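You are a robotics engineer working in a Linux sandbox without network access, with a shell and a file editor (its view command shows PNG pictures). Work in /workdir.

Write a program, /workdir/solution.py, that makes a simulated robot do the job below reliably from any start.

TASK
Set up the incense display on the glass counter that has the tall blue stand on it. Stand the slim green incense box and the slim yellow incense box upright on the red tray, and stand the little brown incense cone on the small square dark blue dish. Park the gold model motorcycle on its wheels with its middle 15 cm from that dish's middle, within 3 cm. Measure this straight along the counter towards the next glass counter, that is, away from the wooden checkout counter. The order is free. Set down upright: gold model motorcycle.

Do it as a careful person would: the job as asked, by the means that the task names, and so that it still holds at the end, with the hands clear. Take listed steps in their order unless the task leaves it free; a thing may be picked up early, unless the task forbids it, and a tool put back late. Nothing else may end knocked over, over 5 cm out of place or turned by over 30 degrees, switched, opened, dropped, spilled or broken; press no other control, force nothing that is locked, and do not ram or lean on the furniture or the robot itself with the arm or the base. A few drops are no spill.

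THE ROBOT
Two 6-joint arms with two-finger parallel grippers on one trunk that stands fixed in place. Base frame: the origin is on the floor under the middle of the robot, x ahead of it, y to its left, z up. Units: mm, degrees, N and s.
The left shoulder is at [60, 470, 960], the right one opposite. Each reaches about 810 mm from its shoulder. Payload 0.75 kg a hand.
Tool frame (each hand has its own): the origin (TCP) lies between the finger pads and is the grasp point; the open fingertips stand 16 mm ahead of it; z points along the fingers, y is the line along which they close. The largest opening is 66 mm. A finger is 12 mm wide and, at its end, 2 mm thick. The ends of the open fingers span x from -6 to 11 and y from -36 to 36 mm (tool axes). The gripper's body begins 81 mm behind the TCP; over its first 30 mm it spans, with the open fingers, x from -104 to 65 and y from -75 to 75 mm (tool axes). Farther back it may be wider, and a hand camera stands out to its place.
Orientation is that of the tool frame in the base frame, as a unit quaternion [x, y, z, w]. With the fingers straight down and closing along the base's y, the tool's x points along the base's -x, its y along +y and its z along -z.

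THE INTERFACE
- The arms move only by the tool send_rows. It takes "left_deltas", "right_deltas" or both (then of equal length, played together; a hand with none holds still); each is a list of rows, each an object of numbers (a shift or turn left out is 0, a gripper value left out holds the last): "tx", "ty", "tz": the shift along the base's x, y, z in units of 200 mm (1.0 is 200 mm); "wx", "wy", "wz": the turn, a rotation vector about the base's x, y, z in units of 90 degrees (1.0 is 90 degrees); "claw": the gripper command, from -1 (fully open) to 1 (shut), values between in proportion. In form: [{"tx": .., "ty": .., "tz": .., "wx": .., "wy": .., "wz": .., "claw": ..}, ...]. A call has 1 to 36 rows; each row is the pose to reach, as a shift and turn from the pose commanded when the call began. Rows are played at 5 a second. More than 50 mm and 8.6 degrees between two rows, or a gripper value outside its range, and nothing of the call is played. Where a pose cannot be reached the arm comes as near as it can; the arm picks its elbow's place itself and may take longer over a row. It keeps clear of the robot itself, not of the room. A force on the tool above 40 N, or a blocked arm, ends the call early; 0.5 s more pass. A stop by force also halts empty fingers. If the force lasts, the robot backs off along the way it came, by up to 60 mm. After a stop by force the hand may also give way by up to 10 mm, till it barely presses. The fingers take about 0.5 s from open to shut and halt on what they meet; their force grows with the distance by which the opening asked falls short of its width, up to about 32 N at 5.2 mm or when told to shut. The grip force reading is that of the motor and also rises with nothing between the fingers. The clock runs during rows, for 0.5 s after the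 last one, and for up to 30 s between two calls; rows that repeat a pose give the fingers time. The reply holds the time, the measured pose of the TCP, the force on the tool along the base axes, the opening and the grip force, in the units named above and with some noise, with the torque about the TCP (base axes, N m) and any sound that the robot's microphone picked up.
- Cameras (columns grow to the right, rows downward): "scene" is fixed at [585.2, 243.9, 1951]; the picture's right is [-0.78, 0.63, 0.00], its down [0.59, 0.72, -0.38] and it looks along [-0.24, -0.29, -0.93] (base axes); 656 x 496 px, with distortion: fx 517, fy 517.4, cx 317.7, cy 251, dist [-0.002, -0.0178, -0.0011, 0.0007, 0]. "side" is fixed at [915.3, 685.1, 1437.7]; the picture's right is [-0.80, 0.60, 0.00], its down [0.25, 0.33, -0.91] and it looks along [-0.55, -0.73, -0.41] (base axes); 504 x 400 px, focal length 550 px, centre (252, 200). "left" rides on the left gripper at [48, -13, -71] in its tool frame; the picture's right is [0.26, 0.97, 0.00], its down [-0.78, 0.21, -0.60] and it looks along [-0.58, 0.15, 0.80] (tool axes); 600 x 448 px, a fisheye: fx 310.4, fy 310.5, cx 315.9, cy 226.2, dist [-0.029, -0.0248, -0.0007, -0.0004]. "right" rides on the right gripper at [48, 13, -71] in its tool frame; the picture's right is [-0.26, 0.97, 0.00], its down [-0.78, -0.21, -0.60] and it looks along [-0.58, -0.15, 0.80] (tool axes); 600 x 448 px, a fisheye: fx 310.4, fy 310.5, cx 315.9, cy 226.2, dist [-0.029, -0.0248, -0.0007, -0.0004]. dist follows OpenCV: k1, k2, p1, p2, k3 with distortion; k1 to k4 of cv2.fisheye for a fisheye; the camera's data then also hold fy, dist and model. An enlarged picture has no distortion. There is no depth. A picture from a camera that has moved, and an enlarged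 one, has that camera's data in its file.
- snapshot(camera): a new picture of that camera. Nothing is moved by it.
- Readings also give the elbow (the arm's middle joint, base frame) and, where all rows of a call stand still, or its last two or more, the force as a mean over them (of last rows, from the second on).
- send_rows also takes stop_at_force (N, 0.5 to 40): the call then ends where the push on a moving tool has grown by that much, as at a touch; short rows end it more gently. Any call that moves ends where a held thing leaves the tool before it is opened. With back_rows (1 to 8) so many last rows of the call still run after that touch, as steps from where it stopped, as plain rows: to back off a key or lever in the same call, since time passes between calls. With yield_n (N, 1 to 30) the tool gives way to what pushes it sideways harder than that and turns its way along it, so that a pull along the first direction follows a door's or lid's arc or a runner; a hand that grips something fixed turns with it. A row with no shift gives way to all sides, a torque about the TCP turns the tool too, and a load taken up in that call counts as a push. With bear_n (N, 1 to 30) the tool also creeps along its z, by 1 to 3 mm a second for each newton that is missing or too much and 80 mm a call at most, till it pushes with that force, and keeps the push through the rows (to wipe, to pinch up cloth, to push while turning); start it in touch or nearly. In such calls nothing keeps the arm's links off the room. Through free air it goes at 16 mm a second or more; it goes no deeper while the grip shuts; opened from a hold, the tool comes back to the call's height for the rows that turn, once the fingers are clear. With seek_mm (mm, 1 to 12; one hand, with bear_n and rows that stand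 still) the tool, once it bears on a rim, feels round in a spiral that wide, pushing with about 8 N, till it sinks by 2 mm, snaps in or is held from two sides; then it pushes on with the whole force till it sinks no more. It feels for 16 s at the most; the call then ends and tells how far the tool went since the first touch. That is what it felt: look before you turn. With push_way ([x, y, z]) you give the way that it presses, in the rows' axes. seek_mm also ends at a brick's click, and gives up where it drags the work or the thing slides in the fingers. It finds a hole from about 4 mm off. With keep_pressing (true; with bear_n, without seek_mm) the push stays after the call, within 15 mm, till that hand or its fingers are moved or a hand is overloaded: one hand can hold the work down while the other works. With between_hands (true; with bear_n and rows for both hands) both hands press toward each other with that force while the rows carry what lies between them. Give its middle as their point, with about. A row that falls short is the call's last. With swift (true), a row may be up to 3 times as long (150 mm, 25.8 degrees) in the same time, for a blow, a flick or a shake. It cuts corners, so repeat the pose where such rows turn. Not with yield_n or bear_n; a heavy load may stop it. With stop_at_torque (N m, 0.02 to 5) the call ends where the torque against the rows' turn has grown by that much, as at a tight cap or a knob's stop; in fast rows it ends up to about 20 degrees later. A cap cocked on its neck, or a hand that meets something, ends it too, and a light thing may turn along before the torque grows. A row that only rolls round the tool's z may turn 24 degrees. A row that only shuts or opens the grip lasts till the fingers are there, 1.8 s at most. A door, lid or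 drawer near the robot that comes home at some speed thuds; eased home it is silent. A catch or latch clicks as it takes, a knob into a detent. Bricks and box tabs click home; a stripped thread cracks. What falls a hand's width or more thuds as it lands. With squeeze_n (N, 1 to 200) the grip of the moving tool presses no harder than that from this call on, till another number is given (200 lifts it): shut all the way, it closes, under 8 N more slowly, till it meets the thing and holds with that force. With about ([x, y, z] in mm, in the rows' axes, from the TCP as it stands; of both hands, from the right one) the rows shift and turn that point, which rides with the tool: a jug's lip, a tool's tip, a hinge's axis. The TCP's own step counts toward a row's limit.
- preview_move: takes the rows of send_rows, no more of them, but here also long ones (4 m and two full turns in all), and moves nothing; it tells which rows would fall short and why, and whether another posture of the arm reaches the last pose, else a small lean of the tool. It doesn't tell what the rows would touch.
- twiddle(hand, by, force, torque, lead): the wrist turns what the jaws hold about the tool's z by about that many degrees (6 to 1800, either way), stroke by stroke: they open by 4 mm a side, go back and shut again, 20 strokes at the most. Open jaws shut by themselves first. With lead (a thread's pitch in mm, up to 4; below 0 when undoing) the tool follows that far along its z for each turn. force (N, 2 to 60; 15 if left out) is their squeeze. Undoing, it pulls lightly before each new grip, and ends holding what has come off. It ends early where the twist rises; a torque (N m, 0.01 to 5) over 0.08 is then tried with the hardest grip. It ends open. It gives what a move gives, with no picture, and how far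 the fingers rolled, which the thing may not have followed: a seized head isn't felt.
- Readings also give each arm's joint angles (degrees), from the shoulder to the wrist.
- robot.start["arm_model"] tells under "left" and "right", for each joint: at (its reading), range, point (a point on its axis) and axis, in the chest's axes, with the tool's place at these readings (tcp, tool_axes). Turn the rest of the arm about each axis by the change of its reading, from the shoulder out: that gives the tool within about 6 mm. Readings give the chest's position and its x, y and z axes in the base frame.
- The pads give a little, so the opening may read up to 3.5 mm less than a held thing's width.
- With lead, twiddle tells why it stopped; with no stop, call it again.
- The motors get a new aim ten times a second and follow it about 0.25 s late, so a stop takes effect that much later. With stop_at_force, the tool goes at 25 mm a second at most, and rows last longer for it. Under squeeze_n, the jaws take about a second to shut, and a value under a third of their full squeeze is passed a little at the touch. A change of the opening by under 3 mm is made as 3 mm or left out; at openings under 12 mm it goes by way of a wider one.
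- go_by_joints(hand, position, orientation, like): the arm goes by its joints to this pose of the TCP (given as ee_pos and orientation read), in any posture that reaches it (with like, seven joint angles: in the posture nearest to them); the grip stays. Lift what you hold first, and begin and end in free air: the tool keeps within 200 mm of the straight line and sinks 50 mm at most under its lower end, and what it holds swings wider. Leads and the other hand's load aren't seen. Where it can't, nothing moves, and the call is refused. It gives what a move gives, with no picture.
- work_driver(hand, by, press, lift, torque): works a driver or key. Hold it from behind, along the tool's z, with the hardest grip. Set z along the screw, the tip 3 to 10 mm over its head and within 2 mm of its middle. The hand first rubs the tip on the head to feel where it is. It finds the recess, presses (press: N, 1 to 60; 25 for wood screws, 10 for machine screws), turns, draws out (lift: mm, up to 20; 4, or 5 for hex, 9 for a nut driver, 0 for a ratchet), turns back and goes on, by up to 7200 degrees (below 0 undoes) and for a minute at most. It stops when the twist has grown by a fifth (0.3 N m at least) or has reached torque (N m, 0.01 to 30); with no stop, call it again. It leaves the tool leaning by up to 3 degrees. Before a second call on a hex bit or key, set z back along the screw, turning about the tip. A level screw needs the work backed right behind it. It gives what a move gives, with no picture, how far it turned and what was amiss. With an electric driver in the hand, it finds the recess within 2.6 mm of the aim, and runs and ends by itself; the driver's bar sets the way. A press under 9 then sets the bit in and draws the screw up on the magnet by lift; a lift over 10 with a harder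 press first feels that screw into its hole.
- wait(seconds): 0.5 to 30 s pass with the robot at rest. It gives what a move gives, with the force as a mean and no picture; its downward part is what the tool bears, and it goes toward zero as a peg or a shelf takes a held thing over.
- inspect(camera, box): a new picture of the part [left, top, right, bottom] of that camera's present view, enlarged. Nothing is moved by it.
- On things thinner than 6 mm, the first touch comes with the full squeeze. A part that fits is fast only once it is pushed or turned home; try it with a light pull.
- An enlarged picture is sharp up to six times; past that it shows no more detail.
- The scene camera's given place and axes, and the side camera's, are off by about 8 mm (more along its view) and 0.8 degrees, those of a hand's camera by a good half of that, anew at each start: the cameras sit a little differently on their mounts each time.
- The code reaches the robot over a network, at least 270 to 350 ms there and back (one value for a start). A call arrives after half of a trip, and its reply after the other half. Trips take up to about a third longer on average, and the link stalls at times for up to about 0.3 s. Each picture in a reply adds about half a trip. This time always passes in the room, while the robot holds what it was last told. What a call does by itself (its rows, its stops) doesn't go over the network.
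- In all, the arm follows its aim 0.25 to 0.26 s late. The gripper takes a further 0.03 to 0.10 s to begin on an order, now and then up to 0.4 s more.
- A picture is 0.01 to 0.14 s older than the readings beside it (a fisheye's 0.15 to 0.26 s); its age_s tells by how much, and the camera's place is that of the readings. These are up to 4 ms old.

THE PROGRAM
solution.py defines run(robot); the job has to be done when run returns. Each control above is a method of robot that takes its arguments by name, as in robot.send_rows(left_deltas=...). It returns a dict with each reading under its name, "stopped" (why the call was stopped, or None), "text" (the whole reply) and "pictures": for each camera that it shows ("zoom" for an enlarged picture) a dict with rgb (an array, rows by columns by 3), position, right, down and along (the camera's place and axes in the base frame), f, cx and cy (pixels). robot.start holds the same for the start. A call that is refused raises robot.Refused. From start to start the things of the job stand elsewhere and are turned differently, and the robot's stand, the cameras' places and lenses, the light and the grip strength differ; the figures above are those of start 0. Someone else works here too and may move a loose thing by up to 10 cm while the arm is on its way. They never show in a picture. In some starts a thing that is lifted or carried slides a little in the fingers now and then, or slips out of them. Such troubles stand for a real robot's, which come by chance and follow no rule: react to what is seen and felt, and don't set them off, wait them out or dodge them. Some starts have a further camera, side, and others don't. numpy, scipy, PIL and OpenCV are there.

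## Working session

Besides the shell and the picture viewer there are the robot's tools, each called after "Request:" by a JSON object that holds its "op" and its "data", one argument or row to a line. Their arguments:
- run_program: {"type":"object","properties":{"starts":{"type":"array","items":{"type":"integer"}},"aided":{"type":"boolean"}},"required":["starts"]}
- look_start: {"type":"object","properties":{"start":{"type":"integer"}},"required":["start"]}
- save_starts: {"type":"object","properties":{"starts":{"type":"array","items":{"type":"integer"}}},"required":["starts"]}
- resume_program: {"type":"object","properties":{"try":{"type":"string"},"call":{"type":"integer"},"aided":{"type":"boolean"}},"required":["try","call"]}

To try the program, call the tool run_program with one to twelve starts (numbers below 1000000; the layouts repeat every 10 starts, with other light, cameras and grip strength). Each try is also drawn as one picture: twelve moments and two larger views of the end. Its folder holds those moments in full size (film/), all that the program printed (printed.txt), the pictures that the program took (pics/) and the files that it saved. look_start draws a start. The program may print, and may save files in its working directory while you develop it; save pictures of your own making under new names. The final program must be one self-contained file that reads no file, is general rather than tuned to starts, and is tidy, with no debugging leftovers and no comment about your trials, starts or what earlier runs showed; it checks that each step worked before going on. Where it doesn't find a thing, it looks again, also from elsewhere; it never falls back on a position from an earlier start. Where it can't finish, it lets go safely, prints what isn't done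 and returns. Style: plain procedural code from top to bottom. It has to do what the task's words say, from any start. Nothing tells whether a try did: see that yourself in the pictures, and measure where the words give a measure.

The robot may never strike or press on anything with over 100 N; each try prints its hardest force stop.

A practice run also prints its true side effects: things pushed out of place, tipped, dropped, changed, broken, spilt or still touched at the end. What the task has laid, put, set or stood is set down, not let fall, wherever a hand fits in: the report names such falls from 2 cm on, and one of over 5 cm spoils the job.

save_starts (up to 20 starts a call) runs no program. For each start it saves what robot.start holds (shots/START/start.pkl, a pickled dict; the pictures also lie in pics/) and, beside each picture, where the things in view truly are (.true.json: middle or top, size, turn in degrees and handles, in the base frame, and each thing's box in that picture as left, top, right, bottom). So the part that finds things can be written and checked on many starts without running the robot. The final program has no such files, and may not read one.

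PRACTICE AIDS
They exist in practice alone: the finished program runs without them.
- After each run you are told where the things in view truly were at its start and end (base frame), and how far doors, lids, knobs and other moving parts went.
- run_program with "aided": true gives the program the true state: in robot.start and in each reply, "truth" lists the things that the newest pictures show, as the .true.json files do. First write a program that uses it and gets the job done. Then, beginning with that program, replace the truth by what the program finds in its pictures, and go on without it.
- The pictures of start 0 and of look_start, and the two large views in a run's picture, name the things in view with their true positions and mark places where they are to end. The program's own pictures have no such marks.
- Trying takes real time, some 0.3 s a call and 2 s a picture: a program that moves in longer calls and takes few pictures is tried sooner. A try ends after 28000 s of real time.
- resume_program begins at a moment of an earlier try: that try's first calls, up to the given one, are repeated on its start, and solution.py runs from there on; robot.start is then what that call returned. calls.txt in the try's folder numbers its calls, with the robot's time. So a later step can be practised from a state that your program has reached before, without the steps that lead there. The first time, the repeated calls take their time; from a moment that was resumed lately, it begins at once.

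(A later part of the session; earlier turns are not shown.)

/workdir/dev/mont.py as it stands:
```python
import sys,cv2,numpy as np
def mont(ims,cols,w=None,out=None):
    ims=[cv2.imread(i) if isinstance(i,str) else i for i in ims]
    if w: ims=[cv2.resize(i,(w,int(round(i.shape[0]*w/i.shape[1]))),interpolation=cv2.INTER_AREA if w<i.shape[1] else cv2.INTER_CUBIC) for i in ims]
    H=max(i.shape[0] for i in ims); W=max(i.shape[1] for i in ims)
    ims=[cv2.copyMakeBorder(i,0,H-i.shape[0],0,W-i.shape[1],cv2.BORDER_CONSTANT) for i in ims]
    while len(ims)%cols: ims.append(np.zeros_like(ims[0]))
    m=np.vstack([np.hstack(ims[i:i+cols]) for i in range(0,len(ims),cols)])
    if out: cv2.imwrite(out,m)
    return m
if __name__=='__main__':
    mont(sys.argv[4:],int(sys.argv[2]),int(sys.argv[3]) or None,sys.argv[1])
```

View /workdir/v/m.png

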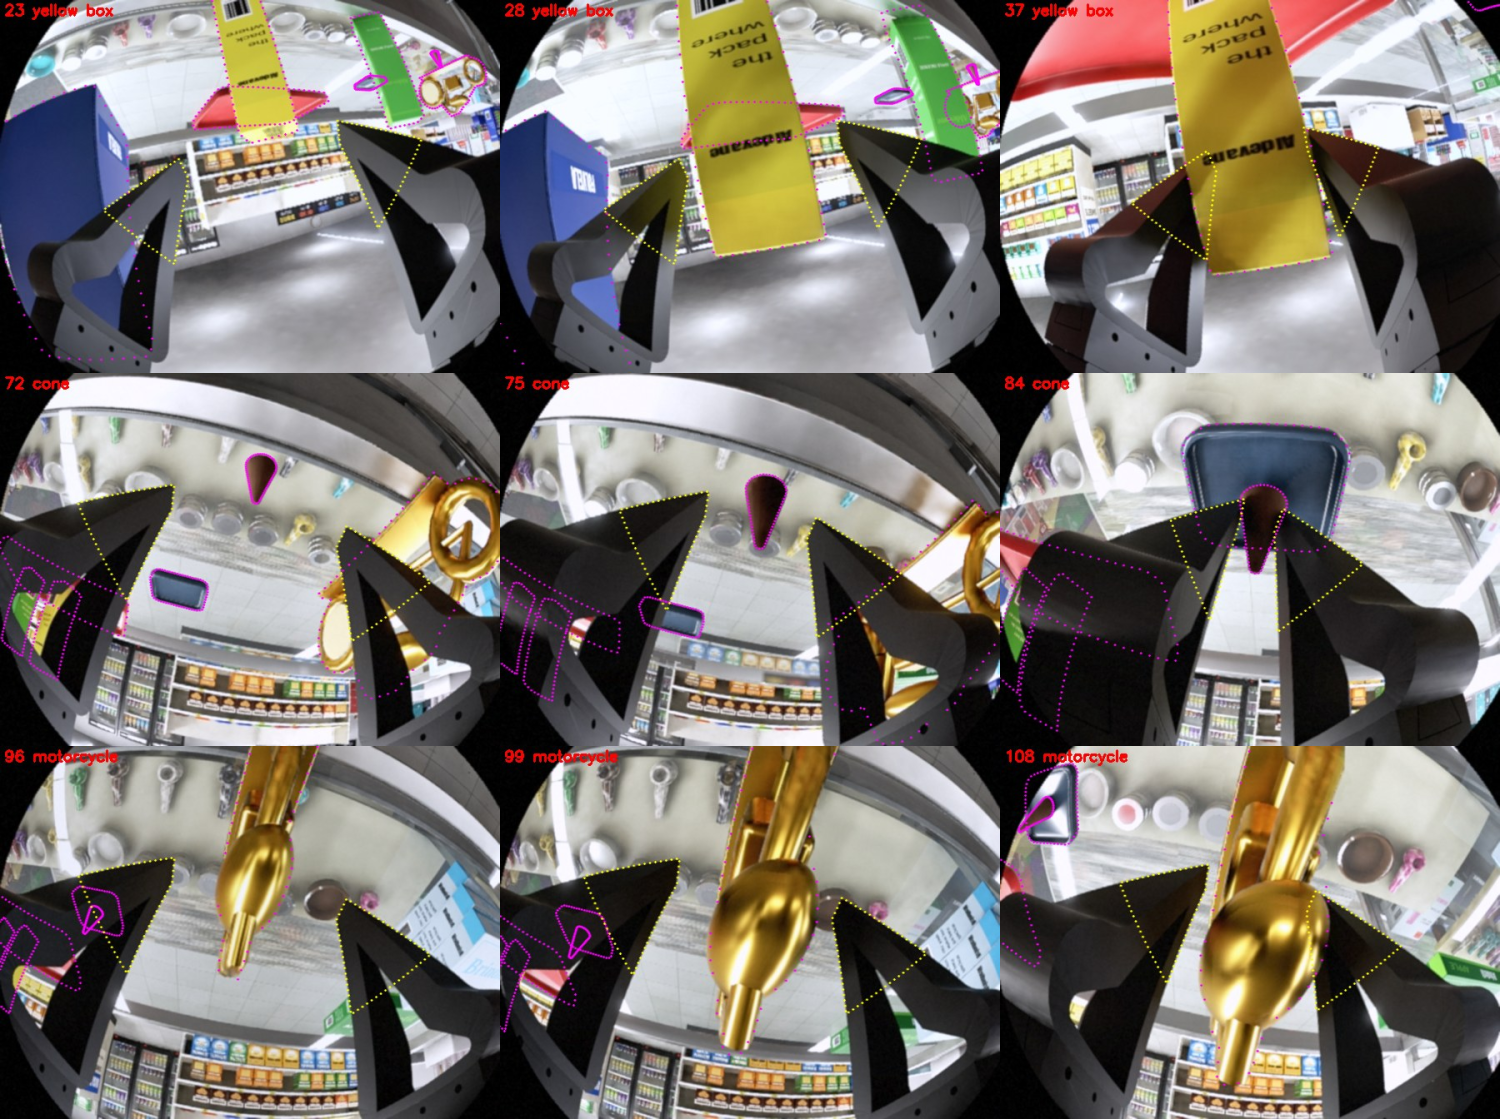

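Request:
{"op": "run_program", "data": {
  "starts": [1,2,3,4,5,6,7,8,9],
  "aided": true
}}

```text
start 1: the program ran to its end; ended at 324 s after 152 calls; force stops 0; side effects: none; picture: runs/009_start1/film.png
truly, at the start (base frame, mm): incense box middle [365.0, -213.0, 1005.0], turned 30.0 degrees; rolling tray top [576.0, -97.0, 939.0], turned 87.0 degrees; incense box middle [434.0, -40.0, 1005.0], turned 162.0 degrees; incense cone middle [378.0, -42.0, 951.0], turned -11.0 degrees; incense dish top [467.0, 86.0, 939.0], turned -180.0 degrees; gold motorcycle ornament middle [384.0, 212.0, 980.0], turned -180.0 degrees; far case glass top top [595.0, -85.0, 935.0], turned 90.0 degrees; incense dish middle [467.0, 86.0, 939.0], turned -180.0 degrees; rolling paper box middle [430.0, 474.0, 1000.0], turned 92.0 degrees; pouch pack middle [561.0, -318.0, 1147.0], turned 90.0 degrees; rolling paper box middle [430.0, 474.0, 974.0], turned 90.0 degrees; blue counter display middle [590.0, -370.0, 1110.0], turned 90.0 degrees; rolling tray middle [576.0, -97.0, 944.0], turned 87.0 degrees; rolling paper box middle [430.0, 474.0, 948.0], turned 84.0 degrees; glass pipe middle [456.0, 139.0, 729.0], turned 89.0 degrees; glass pipe middle [461.0, 235.0, 729.0], turned 86.0 degrees
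truly, at the end (base frame, mm): incense box middle [597.0, -78.0, 1009.0], turned 31.0 degrees; rolling tray top [576.0, -97.0, 939.0], turned 87.0 degrees; incense box middle [551.0, -160.0, 1009.0], turned 89.0 degrees; incense cone middle [465.0, 89.0, 955.0], turned 16.0 degrees; incense dish top [467.0, 86.0, 939.0], turned 180.0 degrees; gold motorcycle ornament middle [381.0, 224.0, 980.0], turned -174.0 degrees; far case glass top top [595.0, -85.0, 935.0], turned 90.0 degrees; rolling paper box middle [430.0, 474.0, 1000.0], turned 92.0 degrees; rolling paper box middle [430.0, 474.0, 974.0], turned 90.0 degrees; cone carton middle [410.0, -650.0, 1107.0], turned 92.0 degrees; rolling paper box middle [430.0, 474.0, 948.0], turned 84.0 degrees; blue counter display middle [590.0, -370.0, 1110.0], turned 90.0 degrees; cone carton middle [410.0, -650.0, 992.0], turned 92.0 degrees; pouch pack middle [561.0, -318.0, 1147.0], turned 90.0 degrees
Trying again: the green box isn't where it was
Trying again: the green box isn't where it was
Trying again: the green box isn't where it was
Trying again: something has been moved
Trying again: the green box isn't where it was
Trying again: the cone isn't where it was
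Not in place: motorcycle
calls 152, robot time 324, cpu 30

start 2: the program ran to its end; ended at 279 s after 136 calls; force stops 0; side effects: none; picture: runs/009_start2/film.png
truly, at the start (base frame, mm): incense box middle [393.0, -203.0, 1005.0], turned -11.0 degrees; rolling tray top [615.0, -82.0, 939.0], turned -128.0 degrees; incense box middle [370.0, 27.0, 1005.0], turned -16.0 degrees; incense cone middle [295.0, 151.0, 951.0], turned 107.0 degrees; incense dish top [547.0, 150.0, 939.0], turned 180.0 degrees; gold motorcycle ornament middle [370.0, 261.0, 980.0], turned 180.0 degrees; far case glass top top [545.0, -235.0, 935.0], turned 90.0 degrees; incense dish middle [547.0, 150.0, 939.0], turned 180.0 degrees; rolling paper box middle [380.0, 515.0, 1000.0], turned 92.0 degrees; rolling paper box middle [380.0, 515.0, 974.0], turned 90.0 degrees; rolling paper box middle [380.0, 515.0, 948.0], turned 84.0 degrees; rolling tray middle [615.0, -82.0, 944.0], turned -128.0 degrees; glass pipe middle [404.0, 180.0, 729.0], turned 89.0 degrees; glass pipe middle [406.0, -11.0, 729.0], turned 89.0 degrees; glass pipe middle [416.0, -107.0, 729.0], turned 89.0 degrees; glass pipe middle [407.0, 275.0, 729.0], turned 89.0 degrees
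truly, at the end (base frame, mm): incense box middle [593.0, -143.0, 1009.0], turned 30.0 degrees; rolling tray top [615.0, -82.0, 939.0], turned -128.0 degrees; incense box middle [643.0, -77.0, 1009.0], turned -60.0 degrees; incense cone middle [545.0, 150.0, 955.0], turned 81.0 degrees; incense dish top [544.0, 152.0, 939.0], turned -180.0 degrees; gold motorcycle ornament middle [544.0, 302.0, 980.0], turned 180.0 degrees; far case glass top top [545.0, -235.0, 935.0], turned 90.0 degrees; rolling paper box middle [380.0, 515.0, 1000.0], turned 92.0 degrees; rolling paper box middle [380.0, 515.0, 974.0], turned 90.0 degrees; rolling paper box middle [380.0, 515.0, 948.0], turned 84.0 degrees; blue counter display middle [540.0, -520.0, 1110.0], turned 90.0 degrees; pouch pack middle [511.0, -468.0, 1147.0], turned 90.0 degrees; pouch pack middle [512.0, -526.0, 1147.0], turned 90.0 degrees; cone carton middle [360.0, -800.0, 1107.0], turned 92.0 degrees; pouch pack middle [577.0, -468.0, 1062.0], turned 90.0 degrees; pouch pack middle [577.0, -526.0, 1062.0], turned 90.0 degrees
Trying again: the yellow box isn't where it was
Trying again: the fingers closed on nothing
The display is set up.
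calls 136, robot time 278, cpu 23

start 3: the program ran to its end; ended at 331 s after 169 calls; force stops 0; side effects: none; picture: runs/009_start3/film.png
truly, at the start (base frame, mm): incense box middle [384.0, -152.0, 1005.0], turned 59.0 degrees; rolling tray top [699.0, -127.0, 939.0], turned 158.0 degrees; incense box middle [364.0, 40.0, 1005.0], turned 27.0 degrees; incense cone middle [553.0, 90.0, 951.0], turned 152.0 degrees; incense dish top [636.0, 131.0, 939.0], turned -180.0 degrees; gold motorcycle ornament middle [446.0, 305.0, 980.0], turned -180.0 degrees; far case glass top top [595.0, -185.0, 935.0], turned 90.0 degrees; blue counter display middle [590.0, -470.0, 1110.0], turned 90.0 degrees; pouch pack middle [562.0, -476.0, 1147.0], turned 90.0 degrees; pouch pack middle [561.0, -418.0, 1147.0], turned 90.0 degrees; pouch pack middle [561.0, -534.0, 1147.0], turned 90.0 degrees; cone carton middle [410.0, -750.0, 1107.0], turned 92.0 degrees; pouch pack middle [627.0, -476.0, 1062.0], turned 90.0 degrees; cone carton middle [410.0, -750.0, 992.0], turned 92.0 degrees; pouch pack middle [627.0, -418.0, 1062.0], turned 90.0 degrees; pouch pack middle [629.0, -534.0, 1062.0], turned 90.0 degrees
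truly, at the end (base frame, mm): incense box middle [635.0, -121.0, 1009.0], turned 29.0 degrees; rolling tray top [699.0, -127.0, 939.0], turned 157.0 degrees; incense box middle [709.0, -154.0, 1009.0], turned 30.0 degrees; incense cone middle [639.0, 133.0, 955.0], turned 155.0 degrees; incense dish top [634.0, 133.0, 939.0], turned -179.0 degrees; gold motorcycle ornament middle [635.0, 282.0, 980.0], turned -179.0 degrees; far case glass top top [595.0, -185.0, 935.0], turned 90.0 degrees; rolling paper box middle [430.0, 501.0, 1000.0], turned 92.0 degrees; rolling paper box middle [430.0, 501.0, 974.0], turned 90.0 degrees; rolling paper box middle [430.0, 501.0, 948.0], turned 84.0 degrees; blue counter display middle [590.0, -470.0, 1110.0], turned 90.0 degrees; pouch pack middle [561.0, -418.0, 1147.0], turned 90.0 degrees; pouch pack middle [562.0, -476.0, 1147.0], turned 90.0 degrees; cone carton middle [410.0, -750.0, 1107.0], turned 92.0 degrees; pouch pack middle [561.0, -534.0, 1147.0], turned 90.0 degrees; cone carton middle [410.0, -750.0, 992.0], turned 92.0 degrees
Trying again: the yellow box has been moved
Trying again: the motorcycle isn't where it was
Trying again: the motorcycle isn't where it was
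Trying again: the motorcycle isn't where it was
The display is set up.
calls 169, robot time 331, cpu 36

start 4: the program ran to its end; ended at 259 s after 121 calls; force stops 0; side effects: none; picture: runs/009_start4/film.png
truly, at the start (base frame, mm): incense box middle [313.0, -125.0, 1005.0], turned -14.0 degrees; rolling tray top [581.0, -51.0, 939.0], turned -83.0 degrees; incense box middle [323.0, 43.0, 1005.0], turned 176.0 degrees; incense cone middle [386.0, 162.0, 951.0], turned -93.0 degrees; incense dish top [549.0, 164.0, 939.0], turned -180.0 degrees; gold motorcycle ornament middle [442.0, 292.0, 980.0], turned -180.0 degrees; far case glass top top [545.0, -35.0, 935.0], turned 90.0 degrees; cone carton middle [360.0, -600.0, 1107.0], turned 92.0 degrees; blue counter display middle [540.0, -320.0, 1110.0], turned 90.0 degrees; pouch pack middle [511.0, -384.0, 1147.0], turned 90.0 degrees; pouch pack middle [512.0, -326.0, 1147.0], turned 90.0 degrees; cone carton middle [360.0, -600.0, 992.0], turned 92.0 degrees; pouch pack middle [511.0, -268.0, 1147.0], turned 90.0 degrees; pouch pack middle [579.0, -384.0, 1062.0], turned 90.0 degrees; pouch pack middle [577.0, -326.0, 1062.0], turned 90.0 degrees; incense dish middle [549.0, 164.0, 939.0], turned -180.0 degrees
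truly, at the end (base frame, mm): incense box middle [552.0, 11.0, 1009.0], turned 30.0 degrees; rolling tray top [581.0, -50.0, 939.0], turned -83.0 degrees; incense box middle [571.0, -119.0, 1009.0], turned 87.0 degrees; incense cone middle [549.0, 165.0, 955.0], turned -84.0 degrees; incense dish top [548.0, 165.0, 939.0], turned -180.0 degrees; gold motorcycle ornament middle [550.0, 314.0, 980.0], turned -179.0 degrees; far case glass top top [545.0, -35.0, 935.0], turned 90.0 degrees; cone carton middle [360.0, -600.0, 1107.0], turned 92.0 degrees; cone carton middle [360.0, -600.0, 992.0], turned 92.0 degrees; blue counter display middle [540.0, -320.0, 1110.0], turned 90.0 degrees; rolling paper box middle [420.0, 580.0, 1000.0], turned 92.0 degrees; pouch pack middle [511.0, -384.0, 1147.0], turned 90.0 degrees; rolling paper box middle [420.0, 580.0, 974.0], turned 90.0 degrees; pouch pack middle [512.0, -326.0, 1147.0], turned 90.0 degrees; rolling paper box middle [420.0, 580.0, 948.0], turned 84.0 degrees; pouch pack middle [511.0, -268.0, 1147.0], turned 90.0 degrees
Trying again: the green box isn't where it was
The display is set up.
calls 121, robot time 258, cpu 21

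start 5: the program ran to its end; ended at 318 s after 142 calls; force stops 0; side effects: none; picture: runs/009_start5/film.png
truly, at the start (base frame, mm): incense box middle [400.0, -283.0, 1005.0], turned -180.0 degrees; rolling tray top [596.0, -91.0, 939.0], turned 80.0 degrees; incense box middle [392.0, -198.0, 1005.0], turned -4.0 degrees; incense cone middle [371.0, 13.0, 951.0], turned 180.0 degrees; incense dish top [455.0, 147.0, 939.0], turned -180.0 degrees; gold motorcycle ornament middle [439.0, 228.0, 980.0], turned -180.0 degrees; far case glass top top [595.0, -185.0, 935.0], turned 90.0 degrees; incense dish middle [455.0, 147.0, 939.0], turned -180.0 degrees; rolling tray middle [596.0, -91.0, 944.0], turned 80.0 degrees; pouch pack middle [561.0, -418.0, 1147.0], turned 90.0 degrees; rolling paper box middle [430.0, 479.0, 1000.0], turned 92.0 degrees; rolling paper box middle [430.0, 479.0, 974.0], turned 90.0 degrees; blue counter display middle [590.0, -470.0, 1110.0], turned 90.0 degrees; rolling paper box middle [430.0, 479.0, 948.0], turned 84.0 degrees; glass pipe middle [461.0, 135.0, 729.0], turned 86.0 degrees; glass pipe middle [462.0, -152.0, 729.0], turned 87.0 degrees
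truly, at the end (base frame, mm): incense box middle [565.0, -150.0, 1009.0], turned -150.0 degrees; rolling tray top [596.0, -91.0, 939.0], turned 80.0 degrees; incense box middle [588.0, -23.0, 1009.0], turned 45.0 degrees; incense cone middle [459.0, 153.0, 955.0], turned -103.0 degrees; incense dish top [458.0, 151.0, 939.0], turned -176.0 degrees; gold motorcycle ornament middle [461.0, 303.0, 980.0], turned 0.0 degrees; far case glass top top [595.0, -185.0, 935.0], turned 90.0 degrees; rolling paper box middle [430.0, 479.0, 1000.0], turned 92.0 degrees; rolling paper box middle [430.0, 479.0, 974.0], turned 90.0 degrees; rolling paper box middle [430.0, 479.0, 948.0], turned 84.0 degrees; blue counter display middle [590.0, -470.0, 1110.0], turned 90.0 degrees; pouch pack middle [561.0, -418.0, 1147.0], turned 90.0 degrees; pouch pack middle [562.0, -476.0, 1147.0], turned 90.0 degrees; cone carton middle [410.0, -750.0, 1107.0], turned 92.0 degrees; cone carton middle [410.0, -750.0, 992.0], turned 92.0 degrees; incense dish middle [458.0, 151.0, 939.0], turned -176.0 degrees
Trying again: the fingers closed on nothing
Trying again: the motorcycle isn't where it was
The display is set up.
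calls 142, robot time 317, cpu 27

start 6: the program ran to its end; ended at 368 s after 171 calls; force stops 0; side effects: none; picture: runs/009_start6/film.png
truly, at the start (base frame, mm): incense box middle [412.0, -374.0, 1005.0], turned -42.0 degrees; rolling tray top [701.0, -269.0, 939.0], turned 160.0 degrees; incense box middle [494.0, -264.0, 1005.0], turned -84.0 degrees; incense cone middle [517.0, -23.0, 951.0], turned 72.0 degrees; incense dish top [510.0, -102.0, 939.0], turned -180.0 degrees; gold motorcycle ornament middle [567.0, 113.0, 980.0], turned -180.0 degrees; far case glass top top [545.0, -335.0, 935.0], turned 90.0 degrees; lighter carton middle [400.0, 700.0, 1065.0], turned 110.0 degrees; incense dish middle [510.0, -102.0, 939.0], turned -180.0 degrees; glass taster middle [582.0, 579.0, 1034.0], turned 100.0 degrees; glass taster middle [577.0, 605.0, 1034.0], turned 100.0 degrees; rolling paper box middle [531.0, 280.0, 1000.0], turned 92.0 degrees; glass taster middle [573.0, 632.0, 1034.0], turned 100.0 degrees; glass taster middle [568.0, 658.0, 1034.0], turned 100.0 degrees; rolling paper box middle [531.0, 280.0, 974.0], turned 90.0 degrees; glass taster middle [612.0, 584.0, 1034.0], turned 100.0 degrees
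truly, at the end (base frame, mm): incense box middle [412.0, -374.0, 1005.0], turned -42.0 degrees; rolling tray top [701.0, -269.0, 939.0], turned 160.0 degrees; incense box middle [494.0, -264.0, 1005.0], turned -84.0 degrees; incense cone middle [517.0, -23.0, 951.0], turned 72.0 degrees; incense dish top [510.0, -102.0, 939.0], turned -180.0 degrees; gold motorcycle ornament middle [567.0, 113.0, 980.0], turned -180.0 degrees; far case glass top top [545.0, -335.0, 935.0], turned 90.0 degrees; blue counter display middle [540.0, -620.0, 1110.0], turned 90.0 degrees; lighter carton middle [400.0, 700.0, 1065.0], turned 110.0 degrees; rolling paper box middle [531.0, 280.0, 1000.0], turned 92.0 degrees; rolling paper box middle [531.0, 280.0, 974.0], turned 90.0 degrees; pouch pack middle [577.0, -568.0, 1062.0], turned 90.0 degrees; rolling paper box middle [531.0, 280.0, 948.0], turned 84.0 degrees
Trying again: something has been moved
Trying again: something has been moved
Trying again: the yellow box isn't where it was
Trying again: something has been moved
Trying again: something has been moved
Trying again: something has been moved
Trying again: something has been moved
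Trying again: something has been moved
Trying again: something has been moved
Trying again: something has been moved
Trying again: something has been moved
Trying again: something has been moved
Not in place: green box, yellow box, cone, motorcycle
calls 171, robot time 368, cpu 44

start 7: the program ran to its end; ended at 231 s after 111 calls; force stops 0; side effects: none; picture: runs/009_start7/film.png
truly, at the start (base frame, mm): incense box middle [423.0, -231.0, 1005.0], turned -28.0 degrees; rolling tray top [633.0, -75.0, 939.0], turned -92.0 degrees; incense box middle [298.0, -49.0, 1005.0], turned -97.0 degrees; incense cone middle [289.0, 144.0, 951.0], turned -52.0 degrees; incense dish top [599.0, 152.0, 939.0], turned -180.0 degrees; gold motorcycle ornament middle [338.0, 230.0, 980.0], turned -180.0 degrees; far case glass top top [545.0, -135.0, 935.0], turned 90.0 degrees; rolling paper box middle [380.0, 528.0, 1000.0], turned 92.0 degrees; incense dish middle [599.0, 152.0, 939.0], turned -180.0 degrees; pouch pack middle [511.0, -368.0, 1147.0], turned 90.0 degrees; rolling paper box middle [380.0, 528.0, 974.0], turned 90.0 degrees; rolling tray middle [633.0, -75.0, 944.0], turned -92.0 degrees; rolling paper box middle [380.0, 528.0, 948.0], turned 84.0 degrees; blue counter display middle [540.0, -420.0, 1110.0], turned 90.0 degrees; glass pipe middle [412.0, -102.0, 729.0], turned 87.0 degrees; glass pipe middle [416.0, -6.0, 729.0], turned 89.0 degrees
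truly, at the end (base frame, mm): incense box middle [617.0, -54.0, 1009.0], turned 28.0 degrees; rolling tray top [633.0, -75.0, 939.0], turned -92.0 degrees; incense box middle [608.0, -138.0, 1009.0], turned -150.0 degrees; incense cone middle [599.0, 154.0, 955.0], turned -124.0 degrees; incense dish top [597.0, 153.0, 939.0], turned -179.0 degrees; gold motorcycle ornament middle [596.0, 303.0, 980.0], turned -179.0 degrees; far case glass top top [545.0, -135.0, 935.0], turned 90.0 degrees; rolling paper box middle [380.0, 528.0, 1000.0], turned 92.0 degrees; rolling paper box middle [380.0, 528.0, 974.0], turned 90.0 degrees; blue counter display middle [540.0, -420.0, 1110.0], turned 90.0 degrees; rolling paper box middle [380.0, 528.0, 948.0], turned 84.0 degrees; cone carton middle [360.0, -700.0, 1107.0], turned 92.0 degrees; pouch pack middle [511.0, -368.0, 1147.0], turned 90.0 degrees; cone carton middle [360.0, -700.0, 992.0], turned 92.0 degrees
The display is set up.
calls 111, robot time 230, cpu 18

start 8: the program ran to its end; ended at 241 s after 119 calls; force stops 0; side effects: none; picture: runs/009_start8/film.png
truly, at the start (base frame, mm): incense box middle [369.0, -225.0, 1005.0], turned 158.0 degrees; rolling tray top [548.0, -79.0, 939.0], turned -121.0 degrees; incense box middle [293.0, 67.0, 1005.0], turned 58.0 degrees; incense cone middle [350.0, 242.0, 951.0], turned -144.0 degrees; incense dish top [549.0, 151.0, 939.0], turned 180.0 degrees; gold motorcycle ornament middle [406.0, 397.0, 980.0], turned 180.0 degrees; far case glass top top [545.0, -135.0, 935.0], turned 90.0 degrees; rolling tray middle [548.0, -79.0, 944.0], turned -121.0 degrees; incense dish middle [549.0, 151.0, 939.0], turned 180.0 degrees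; rolling paper box middle [380.0, 554.0, 1000.0], turned 92.0 degrees; rolling paper box middle [380.0, 554.0, 974.0], turned 90.0 degrees; rolling paper box middle [380.0, 554.0, 948.0], turned 84.0 degrees; blue counter display middle [540.0, -420.0, 1110.0], turned 90.0 degrees; glass pipe middle [411.0, 184.0, 729.0], turned 86.0 degrees; glass pipe middle [412.0, -102.0, 729.0], turned 87.0 degrees; glass pipe middle [416.0, -7.0, 729.0], turned 89.0 degrees
truly, at the end (base frame, mm): incense box middle [531.0, -145.0, 1009.0], turned -150.0 degrees; rolling tray top [548.0, -79.0, 939.0], turned -121.0 degrees; incense box middle [550.0, -34.0, 1009.0], turned 44.0 degrees; incense cone middle [549.0, 150.0, 955.0], turned -149.0 degrees; incense dish top [549.0, 151.0, 939.0], turned 180.0 degrees; gold motorcycle ornament middle [552.0, 300.0, 980.0], turned -180.0 degrees; far case glass top top [545.0, -135.0, 935.0], turned 90.0 degrees; rolling paper box middle [380.0, 554.0, 1000.0], turned 92.0 degrees; blue counter display middle [540.0, -420.0, 1110.0], turned 90.0 degrees; rolling paper box middle [380.0, 554.0, 974.0], turned 90.0 degrees; rolling paper box middle [380.0, 554.0, 948.0], turned 84.0 degrees; cone carton middle [360.0, -700.0, 1107.0], turned 92.0 degrees; cone carton middle [360.0, -700.0, 992.0], turned 92.0 degrees
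Trying again: the green box isn't where it was
The display is set up.
calls 119, robot time 240, cpu 22

start 9: the program ran to its end; ended at 244 s after 118 calls; force stops 0; side effects: none; picture: runs/009_start9/film.png
truly, at the start (base frame, mm): incense box middle [465.0, -256.0, 1005.0], turned -27.0 degrees; rolling tray top [653.0, -174.0, 939.0], turned 169.0 degrees; incense box middle [424.0, -80.0, 1005.0], turned 12.0 degrees; incense cone middle [391.0, 105.0, 951.0], turned -57.0 degrees; incense dish top [553.0, 132.0, 939.0], turned -180.0 degrees; gold motorcycle ornament middle [431.0, 317.0, 980.0], turned -180.0 degrees; far case glass top top [545.0, -135.0, 935.0], turned 90.0 degrees; incense dish middle [553.0, 132.0, 939.0], turned -180.0 degrees; rolling paper box middle [483.0, 480.0, 1000.0], turned 92.0 degrees; pouch pack middle [511.0, -368.0, 1147.0], turned 90.0 degrees; rolling paper box middle [483.0, 480.0, 974.0], turned 90.0 degrees; rolling paper box middle [483.0, 480.0, 948.0], turned 84.0 degrees; blue counter display middle [540.0, -420.0, 1110.0], turned 90.0 degrees; pouch pack middle [512.0, -426.0, 1147.0], turned 90.0 degrees; pouch pack middle [577.0, -368.0, 1062.0], turned 90.0 degrees; glass pipe middle [412.0, -102.0, 729.0], turned 87.0 degrees
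truly, at the end (base frame, mm): incense box middle [590.0, -162.0, 1009.0], turned -31.0 degrees; rolling tray top [654.0, -174.0, 939.0], turned 169.0 degrees; incense box middle [673.0, -178.0, 1009.0], turned 0.0 degrees; incense cone middle [553.0, 134.0, 955.0], turned -52.0 degrees; incense dish top [551.0, 133.0, 939.0], turned 180.0 degrees; gold motorcycle ornament middle [555.0, 282.0, 980.0], turned -180.0 degrees; far case glass top top [545.0, -135.0, 935.0], turned 90.0 degrees; blue counter display middle [540.0, -420.0, 1110.0], turned 90.0 degrees; cone carton middle [360.0, -700.0, 1107.0], turned 92.0 degrees; pouch pack middle [512.0, -426.0, 1147.0], turned 90.0 degrees; pouch pack middle [511.0, -484.0, 1147.0], turned 90.0 degrees; pouch pack middle [511.0, -368.0, 1147.0], turned 90.0 degrees; rolling paper box middle [483.0, 480.0, 1000.0], turned 92.0 degrees; rolling paper box middle [483.0, 480.0, 974.0], turned 90.0 degrees; cone carton middle [360.0, -700.0, 992.0], turned 92.0 degrees; rolling paper box middle [483.0, 480.0, 948.0], turned 84.0 degrees
Trying again: something has been moved
The display is set up.
calls 118, robot time 243, cpu 19
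```

```bash
cd /workdir/runs && for s in 1 2 3 4 5 6 8 9; do echo "== $s"; grep -E "missing|moved|PLAN|PUT_DOWN|opening .*\(0|TEXT|STOP" 009_start$s/log.txt | awk -v OFS=' ' '{$2=""; print}' | grep -v -E "^[0-9] |^1[0-2] .*search scene.*moved" | cut -c1-100 | awk 'BEGIN{t=""} /PLAN/{t=$4" "$5; print; next} /search|TEXT|STOP|opening|moved/{print; next} {split(t,a," "); if (index($0,a[2])>0) print}' | head -48; done
```

```text
== 1
11  stand missing m0.29 v0.42 e[-32. -29.8 0. ] y-180 t0/0
11  motorcycle missing m0.31 v0.25 e[-1.7 0.9 -0. ] y-0 t0/0
11  search right stand missing [ 558. -399.7 935. ] e[-32. -29.8 0. ] y-180 t0/0
11  search right motorcycle moved [ 455.7 -808.6 935. ] e[ 71.7 -1020.6 0. ] y-82 t0/0
15  PLAN 1.1 right yellow box hold [ 0.7 0. -0.7]
24  opening right (0, 8) 39.6
26  PUT_DOWN right yellow box
37  PLAN 2.1 right green box hold [ 0.5 -0. -0.9]
44  green box missing m0.54 v0.69 e[0.7 4.5 0. ] y-0 t0/0
49  search scene green box moved [435.6 -35.8 935. ] e[1.6 4.2 0. ] y-0 t0/0
49  PLAN 1.7 right green box hold [ 0.5 0. -0.9]
56  green box missing m0.48 v0.78 e[0.8 4.5 0. ] y-0 t0/0
61  search scene green box moved [435.5 -35.6 935. ] e[1.4 4.4 0. ] y-0 t0/0
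61  PLAN 1.7 right green box hold [ 0.5 0. -0.9]
68  green box missing m0.51 v0.75 e[0.8 4.6 0. ] y-0 t0/0
73  search scene green box moved [435.4 -35.6 935. ] e[1.3 4.4 0. ] y-0 t0/0
73  PLAN 1.7 right green box hold [ 0.5 0. -0.9]
79  search scene cone missing [378. -36.7 935.5] e[0. 5.3 0.5] y0 t0/0
83  search scene cone moved [379.2 -36.9 935. ] e[1.2 5.1 0. ] y0 t0/0
83  PLAN 2.3 right green box hold [ 0.5 0. -0.9]
90  green box missing m0.52 v0.72 e[0.6 4.7 0.1] y-0 t0/0
95  search scene green box moved [435.3 -35.5 935. ] e[1.3 4.5 0. ] y-0 t0/0
95  PLAN 1.8 right green box hold [ 0.5 0. -0.9]
102  green box moved m0.89 v0.80 e[-3.7 1.2 -0.7] y4 t0/0
104  opening right (0, 8) 39.6
106  PUT_DOWN right green box
117  PLAN 0.0 left cone hold [ 0.2 -0.2 -0.9]
122  cone missing m0.00 v1.00 e[21. 58. 0.1] y0 t0/0
127  search scene cone moved [356.6 -92. 935. ] e[0.6 4. 0. ] y0 t0/0
127  PLAN 0.6 left cone hold [ 0.2 -0.4 -0.9]
137  opening left (0, 6) 14.4
139  cone missing m0.46 v0.73 e[-0.4 3.9 0.2] y0 t1/1 HELD
139  PUT_DOWN left cone
141  cone missing m0.53 v0.73 e[-0. 0.8 0.9] y0 t0/4 HELD
145  cone missing m0.47 v0.73 e[ 0. -0.1 1. ] y0 t0/3 HELD
152  PLAN inf None motorcycle
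== 2
11  stand missing m0.38 v0.52 e[-29.5 -27.9 0. ] y-180 t0/0
11  search right stand missing [ 510.5 -547.9 935. ] e[-29.5 -27.9 0. ] y-180 t0/0
15  PLAN 1.7 right green box hold [ 0.8 -0. -0.6]
24  opening right (0, 8) 39.1
26  PUT_DOWN right green box
37  PLAN 0.2 right yellow box hold [ 0.5 -0. -0.9]
44  yellow box missing m0.44 v0.77 e[2.7 1.4 0.1] y0 t0/0
49  search scene yellow box moved [ 396.4 -201.1 935. ] e[3.3 1.9 0. ] y0 t0/0
49  PLAN 0.3 right yellow box hold [-0. -0.6 -0.8]
58  opening right (0, 8) 39.2
60  PUT_DOWN right yellow box
73  PLAN 0.6 left cone hold [ 0.3 0.3 -0.9]
83  opening left (0, 6) 0.0
88  PLAN 0.6 left cone hold [ 0.3 -0.2 -0.9]
98  opening left (0, 6) 14.9
100  PUT_DOWN left cone
112  PLAN 7.6 left motorcycle hold [ 0.2 -0. -1. ]
122  opening left (0, 25) 39.8
124  motorcycle missing m0.45 v0.54 e[6. 0.9 0.1] y0 t1/1 HELD
124  PUT_DOWN left motorcycle
136  PLAN inf None None
== 3
11  search side dish missing [634.5 125.7 935. ]
15  search side motorcycle missing [444.3 299.5 935. ] e[-1.7 -5.5 -0. ] y-0 t0/0
21  PLAN 2.9 right green box hold [ 0.9 0. -0.5]
33  opening right (0, 8) 39.2
35  PUT_DOWN right green box
46  PLAN 1.0 right yellow box hold [ 0.7 0. -0.7]
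51  yellow box moved m0.56 v0.73 e[-20.6 -25.5 -0.1] y-18 t0/0
55  yellow box moved m0.91 v1.00 e[ 2.5 -1.4 0. ] y-0 t0/0
55  PLAN 1.0 right yellow box hold [ 0.7 0. -0.7]
66  opening right (0, 8) 39.2
68  PUT_DOWN right yellow box
81  PLAN 4.1 left cone hold [ 0.7 -0.2 -0.7]
91  opening left (0, 6) 14.0
93  PUT_DOWN left cone
105  PLAN 2.6 left motorcycle hold [ 0.5 0. -0.9]
113  motorcycle missing m0.52 v0.60 e[0.8 1.3 0.2] y0 t0/0
118  search scene motorcycle moved [448.1 306.9 935. ] e[2.1 1.9 0. ] y-0 t0/0
118  PLAN 2.8 left motorcycle hold [ 0.5 0. -0.9]
127  motorcycle missing m0.55 v0.61 e[1.5 1.3 0.1] y-0 t0/0
132  search scene motorcycle moved [448.1 306.6 935. ] e[2.1 1.6 0. ] y-0 t0/0
132  PLAN 2.5 left motorcycle hold [ 0.5 0. -0.9]
140  motorcycle missing m0.55 v0.61 e[1.5 1.1 0.1] y-0 t0/0
145  search scene motorcycle moved [448.1 306.5 935. ] e[2.1 1.5 0. ] y-0 t0/0
145  PLAN 2.5 left motorcycle hold [ 0.5 0. -0.9]
155  opening left (0, 25) 39.6
157  motorcycle missing m0.54 v0.56 e[0.4 1.8 0.2] y0 t1/1 HELD
157  PUT_DOWN left motorcycle
169  PLAN inf None None
== 4
15  PLAN 2.2 right yellow box hold [ 0. -0.8 -0.6]
24  opening right (0, 8) 39.2
26  PUT_DOWN right yellow box
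39  PLAN 1.2 right green box hold [-0. 0.7 -0.7]
44  green box missing m0.55 v0.74 e[ 1.4 0.3 -0.1] y-1 t0/0
49  search scene green box moved [325. 43. 935.] e[ 2. -0. 0.] y-1 t0/0
49  PLAN 1.2 right green box hold [-0. 0.7 -0.7]
54  green box moved m0.94 v0.78 e[-2. -5.4 -0.4] y3 t0/0
58  opening right (0, 8) 39.8
61  PUT_DOWN right green box
67  green box missing m0.50 v0.44 e[-0.3 0.3 0.5] y3 t0/1 HELD
73  PLAN 0.3 left cone hold [ 0.3 -0.1 -0.9]
83  opening left (0, 6) 14.4
85  cone missing m0.40 v0.64 e[-0.6 0.8 0.4] y0 t0/0 HELD
85  PUT_DOWN left cone
87  cone missing m0.52 v0.64 e[-0.3 -0.3 1. ] y0 t0/0 HELD
97  PLAN 7.7 left motorcycle hold [ 0.2 -0. -1. ]
107  opening left (0, 25) 39.7
109  PUT_DOWN left motorcycle
121  PLAN inf None None
== 5
11  green box moved m0.90 v1.00 e[-1.2 1. -0. ] y0 t0/0
11  search right stand moved [ 594.2 -473.6 935. ] e[ 4.2 -3.7 -0. ] y-90 t0/0
15  PLAN 6.3 right green box hold [ 0. -0.8 -0.6]
24  opening right (0, 8) 39.4
26  PUT_DOWN right green box
39  PLAN 0.1 right yellow box hold [ 0. -0.5 -0.9]
48  opening right (0, 8) 39.4
50  PUT_DOWN right yellow box
62  PLAN 0.7 left cone hold [ 0.2 -0.4 -0.9]
72  opening left (0, 6) 0.0
77  PLAN 0.7 left cone hold [ 0.2 -0.4 -0.9]
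87  opening left (0, 6) 6.2
89  PUT_DOWN left cone
101  dish moved m0.86 v1.00 e[-0.6 -1.9 0.5] y-0 t0/0
101  PLAN 8.1 left motorcycle hold [-0. -0. -1.]
111  motorcycle missing m0.51 v0.62 e[ 0.2 -2.7 -0. ] y-180 t0/0
117  search scene motorcycle moved [439. 226. 935.] e[ 0. -1.9 0. ] y-180 t0/0
117  PLAN 8.0 left motorcycle hold [ 0. -0. -1.]
127  opening left (0, 25) 39.8
129  motorcycle missing m0.48 v0.58 e[ 1.8 1.3 -0.1] y-179 t1/0 HELD
129  PUT_DOWN left motorcycle
132  motorcycle missing m0.49 v0.55 e[-3.5 -3.7 6.7] y-180 t1/2 HELD
135  motorcycle missing m0.54 v0.54 e[-3.5 -4. 6.3] y-180 t0/0 HELD
142  PLAN inf None None
== 6
11  search right stand missing
14  dish missing m0.00 v0.67
14  cone missing m0.00 v0.77 e[-3.6 -0.2 0.2] y0 t0/0
14  search left stand missing
14  search left dish missing [ 506. -101.8 934.8]
14  search left cone missing [513.4 -23.1 935.2] e[-3.6 -0.2 0.2] y0 t0/0
15  PLAN 1.4 right yellow box hold [ 0.7 -0. -0.7]
18  search scene stand missing
21  search scene stand missing
22  search side stand missing
24  search right stand missing
27  search left stand missing
28  PLAN 1.3 right yellow box hold [ 0.7 -0. -0.7]
31  search scene stand missing
34  search scene stand missing
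35  search side stand missing
37  search right stand missing
40  search left stand missing
41  PLAN 1.3 right yellow box hold [ 0.7 -0. -0.7]
43  yellow box missing m0.54 v0.78 e[-3.2 -0.3 0.1] y-0 t0/0
46  search scene stand missing
47  search scene yellow box moved [ 408.5 -374. 935. ] e[-3.5 -0. 0. ] y-0 t0/0
48  search side stand missing
50  search right stand missing
53  search left stand missing
54  PLAN 1.3 right yellow box hold [ 0.7 -0. -0.7]
57  search scene stand missing
60  search scene stand missing
61  search side stand missing
63  search right stand missing
66  search left stand missing
67  PLAN 1.3 right yellow box hold [ 0.7 -0. -0.7]
70  search scene stand missing
73  search scene stand missing
74  search side stand missing
76  search right stand missing
79  search left stand missing
80  PLAN 1.3 right yellow box hold [ 0.7 -0. -0.7]
83  search scene stand missing
86  search scene stand missing
87  search side stand missing
89  search right stand missing
92  search left stand missing
93  PLAN 1.3 right yellow box hold [ 0.7 -0. -0.7]
96  search scene stand missing
99  search scene stand missing
100  search side stand missing
102  search right stand missing
== 8
11  search right stand moved [ 548.1 -422.2 935. ] e[ 8.1 -2.1 0. ] y-90 t0/0
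15  PLAN 0.4 right green box hold [ 0.7 0. -0.7]
22  green box missing m0.55 v0.79 e[ 2.7 -2. 0. ] y0 t0/0
27  search scene green box moved [296.3 64.6 935. ] e[ 3.2 -2.4 0. ] y0 t0/0
27  PLAN 0.4 right green box hold [ 0.7 0. -0.7]
36  opening right (0, 8) 39.3
38  PUT_DOWN right green box
49  PLAN 0.1 right yellow box hold [-0. -0.5 -0.9]
58  opening right (0, 8) 39.3
60  PUT_DOWN right yellow box
71  PLAN 0.0 left cone hold [ 0.2 -0.2 -0.9]
81  opening left (0, 6) 14.5
83  PUT_DOWN left cone
95  PLAN 0.2 left motorcycle hold [ 0.2 -0. -1. ]
105  opening left (0, 25) 39.8
107  PUT_DOWN left motorcycle
119  PLAN inf None None
== 9
14  PLAN 2.5 right green box hold [ 0.8 0. -0.6]
23  opening right (0, 8) 39.1
25  PUT_DOWN right green box
40  PLAN 5.2 right yellow box hold [-0. -0.9 -0.5]
49  opening right (0, 8) 39.3
51  PUT_DOWN right yellow box
62  PLAN 0.2 left cone hold [ 0.3 -0.3 -0.9]
65  cone moved m0.86 v0.79 e[ 1.9 -1.1 -0. ] y0 t0/0
69  PLAN 0.2 left cone hold [ 0.3 -0.3 -0.9]
79  opening left (0, 6) 13.6
81  PUT_DOWN left cone
94  PLAN 0.1 left motorcycle hold [ 0.2 0. -1. ]
104  opening left (0, 25) 39.8
106  PUT_DOWN left motorcycle
118  PLAN inf None None
```

```bash
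cd /workdir/runs && python3 ../dev/mont.py ../v/m.png 3 520 009_start1/o044_right.jpg 009_start2/o044_right.jpg 009_start8/o022_right.jpg 009_start1/o011_right.jpg 009_start3/o113_left.jpg 009_start6/o011_right.jpg 009_start1/o141_left.jpg 009_start2/o081_left.jpg 009_start5/o070_left.jpg; sed -n '/^  73/,/^  88/p' 009_start2/log.txt | grep -E "cone|exactly|opening"; sed -n '/^  62/,/^ 101/p' 009_start5/log.txt | grep -E "cone|exactly|opening|straight"
```

```text
  73  149.9       cone        seen    m0.98 v1.00 e[2.4 1.  0.5] y0 t0/0 
  73  149.9 PLAN 0.6 left cone hold [ 0.3  0.3 -0.9]
  73  149.9 PICK_UP left cone
  75  155.9       cone        seen    m1.00 v1.00 e[2.3 1.1 0.5] y0 t0/0 
  76  155.9       cone        seen    m0.99 v1.00 e[2.2 1.1 0.5] y0 t0/0 
  77  160.4   exactly left [ 283.6  136.8 1004.6] miss [ 0.1 -0.8  0.4 -0.6 -0.  -0.1]
  78  160.4       cone        seen    m1.00 v1.00 e[2.4 1.1 0.5] y0 t0/0 
  79  162.5   opening left (40,) 40.0
  80  164.9   exactly left [294.5 149.  968. ] miss [ 1.3 -1.1 -0.9  0.1 -0.   0. ]
  81  164.9       cone        seen    m1.00 v1.00 e[2.5 1.2 0.6] y0 t0/0 
  82  167.0   exactly left [297.4 152.1 958.9] miss [-2.1  0.4 -0.2 -0.4  0.1 -0.3]
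  83  170.7   opening left (0, 6) 0.0
  84  172.9   opening left (40,) 39.4
  86  178.4   opening left (66,) 66.1
  62  128.5       cone        seen    m0.98 v1.00 e[-1.4  2.4  0.3] y0 t0/0 
  62  128.5 PLAN 0.7 left cone hold [ 0.2 -0.4 -0.9]
  62  128.5 PICK_UP left cone
  64  134.8       cone        seen    m1.00 v1.00 e[-1.6  1.7  0.4] y0 t0/0 
  65  134.8       cone        seen    m0.96 v1.00 e[-1.6  1.8  0.4] y0 t0/0 
  66  139.8     straight left miss [ 1.3  0.2 -0.  -0.1 -0.1  0.1]
  66  139.8   exactly left [ 353.7   36.7 1001.9] miss [ 1.3  0.2 -0.  -0.1 -0.1  0.1]
  67  139.8       cone        seen    m0.95 v1.00 e[-1.7  1.6  0.4] y0 t0/0 
  68  142.0   opening left (40,) 40.2
  69  144.4     straight left miss [-0.2 -1.6  1.6 -0.2 -0.1 -0.1]
  69  144.4   exactly left [365.2  20.2 967.3] miss [-0.2 -1.6  1.6 -0.2 -0.1 -0.1]
  70  144.4       cone        seen    m0.84 v1.00 e[-1.6  1.3  0.4] y0 t0/0 
  71  146.6     straight left miss [ 0.3 -1.  -0.1  0.1 -0.3 -0.2]
  71  146.6   exactly left [368.3  15.8 958.7] miss [ 0.3 -1.  -0.1  0.1 -0.3 -0.2]
  72  150.5   opening left (0, 6) 0.0
  73  152.1   opening left (40,) 40.2
  74  155.3     straight left miss [ 0.4 -1.5  5.8 -0.9 -0.7  0.1]
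  75  156.8   opening left (66,) 65.9
  77  162.6       cone        seen    m0.99 v1.00 e[ 0.8 -3.  -0. ] y0 t0/0 
  77  162.6 PLAN 0.7 left cone hold [ 0.2 -0.4 -0.9]
  77  162.6 PICK_UP left cone
  79  168.8       cone        seen    m1.00 v1.00 e[ 0.7 -3.4  0. ] y0 t0/0 
  80  168.8       cone        seen    m0.99 v1.00 e[ 0.6 -3.1  0. ] y0 t0/0 
  81  173.8     straight left miss [ 0.5  1.2 -0.6 -0.1 -0.1  0.2]
  81  173.8   exactly left [ 344.7   53.5 1001.6] miss [ 0.5  1.2 -0.6 -0.1 -0.1  0.2]
  82  173.8       cone        seen    m0.77 v1.00 e[ 0.5 -3.2  0. ] y0 t0/0 
  83  176.0   opening left (40,) 40.2
  84  178.5     straight left miss [ 0.9 -1.4  1.2 -0.1 -0.3  0.3]
  84  178.5   exactly left [356.4  37.3 966.9] miss [ 0.9 -1.4  1.2 -0.1 -0.3  0.3]
  85  178.5       cone        seen    m0.81 v1.00 e[ 0.5 -3.2  0.1] y0 t0/0 
  86  180.7     straight left miss [-1.5 -1.   0.4 -0.2  0.2 -0.6]
  86  180.7   exactly left [359.4  33.3 958.3] miss [-1.5 -1.   0.4 -0.2  0.2 -0.6]
  87  184.1   opening left (0, 6) 6.2
  88  186.4     straight left miss [-0.6 -2.2  4.4 -1.  -0.3 -0.3]
  88  186.4   exactly left [360.8  32.5 990.6] miss [-0.6 -2.2  4.4 -1.  -0.3 -0.3]
  89  186.4       cone        seen    m0.93 v0.57 e[-1.1 -0.8  3.2] y0 t3/5 HELD
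  89  186.4 PUT_DOWN left cone
  91  195.1       cone        seen    m0.88 v0.53 e[-1.5 -2.4  2.5] y0 t1/5 HELD
  93  198.8     straight left miss [-0.9  0.2 -1.7  0.3  0.2 -0.4]
  93  198.8   exactly left [464.3 150.7 969.4] miss [-0.9  0.2 -1.7  0.3  0.2 -0.4]
  94  198.8       cone        seen    m0.85 v0.51 e[-1.  -3.1  2.8] y0 t1/4 HELD
  95  201.9     straight left miss [-0.7 -1.8 -4.   0.1  0.5  0. ]
  96  203.4     straight left miss [-0.1  0.2 -3.3  0.   0.3  0. ]
  97  205.2   opening left (40,) 40.2
  98  208.5     straight left miss [ 0.8  1.  10.7 -0.6 -0.9  0.1]
  99  210.8   opening left (66,) 65.9
```

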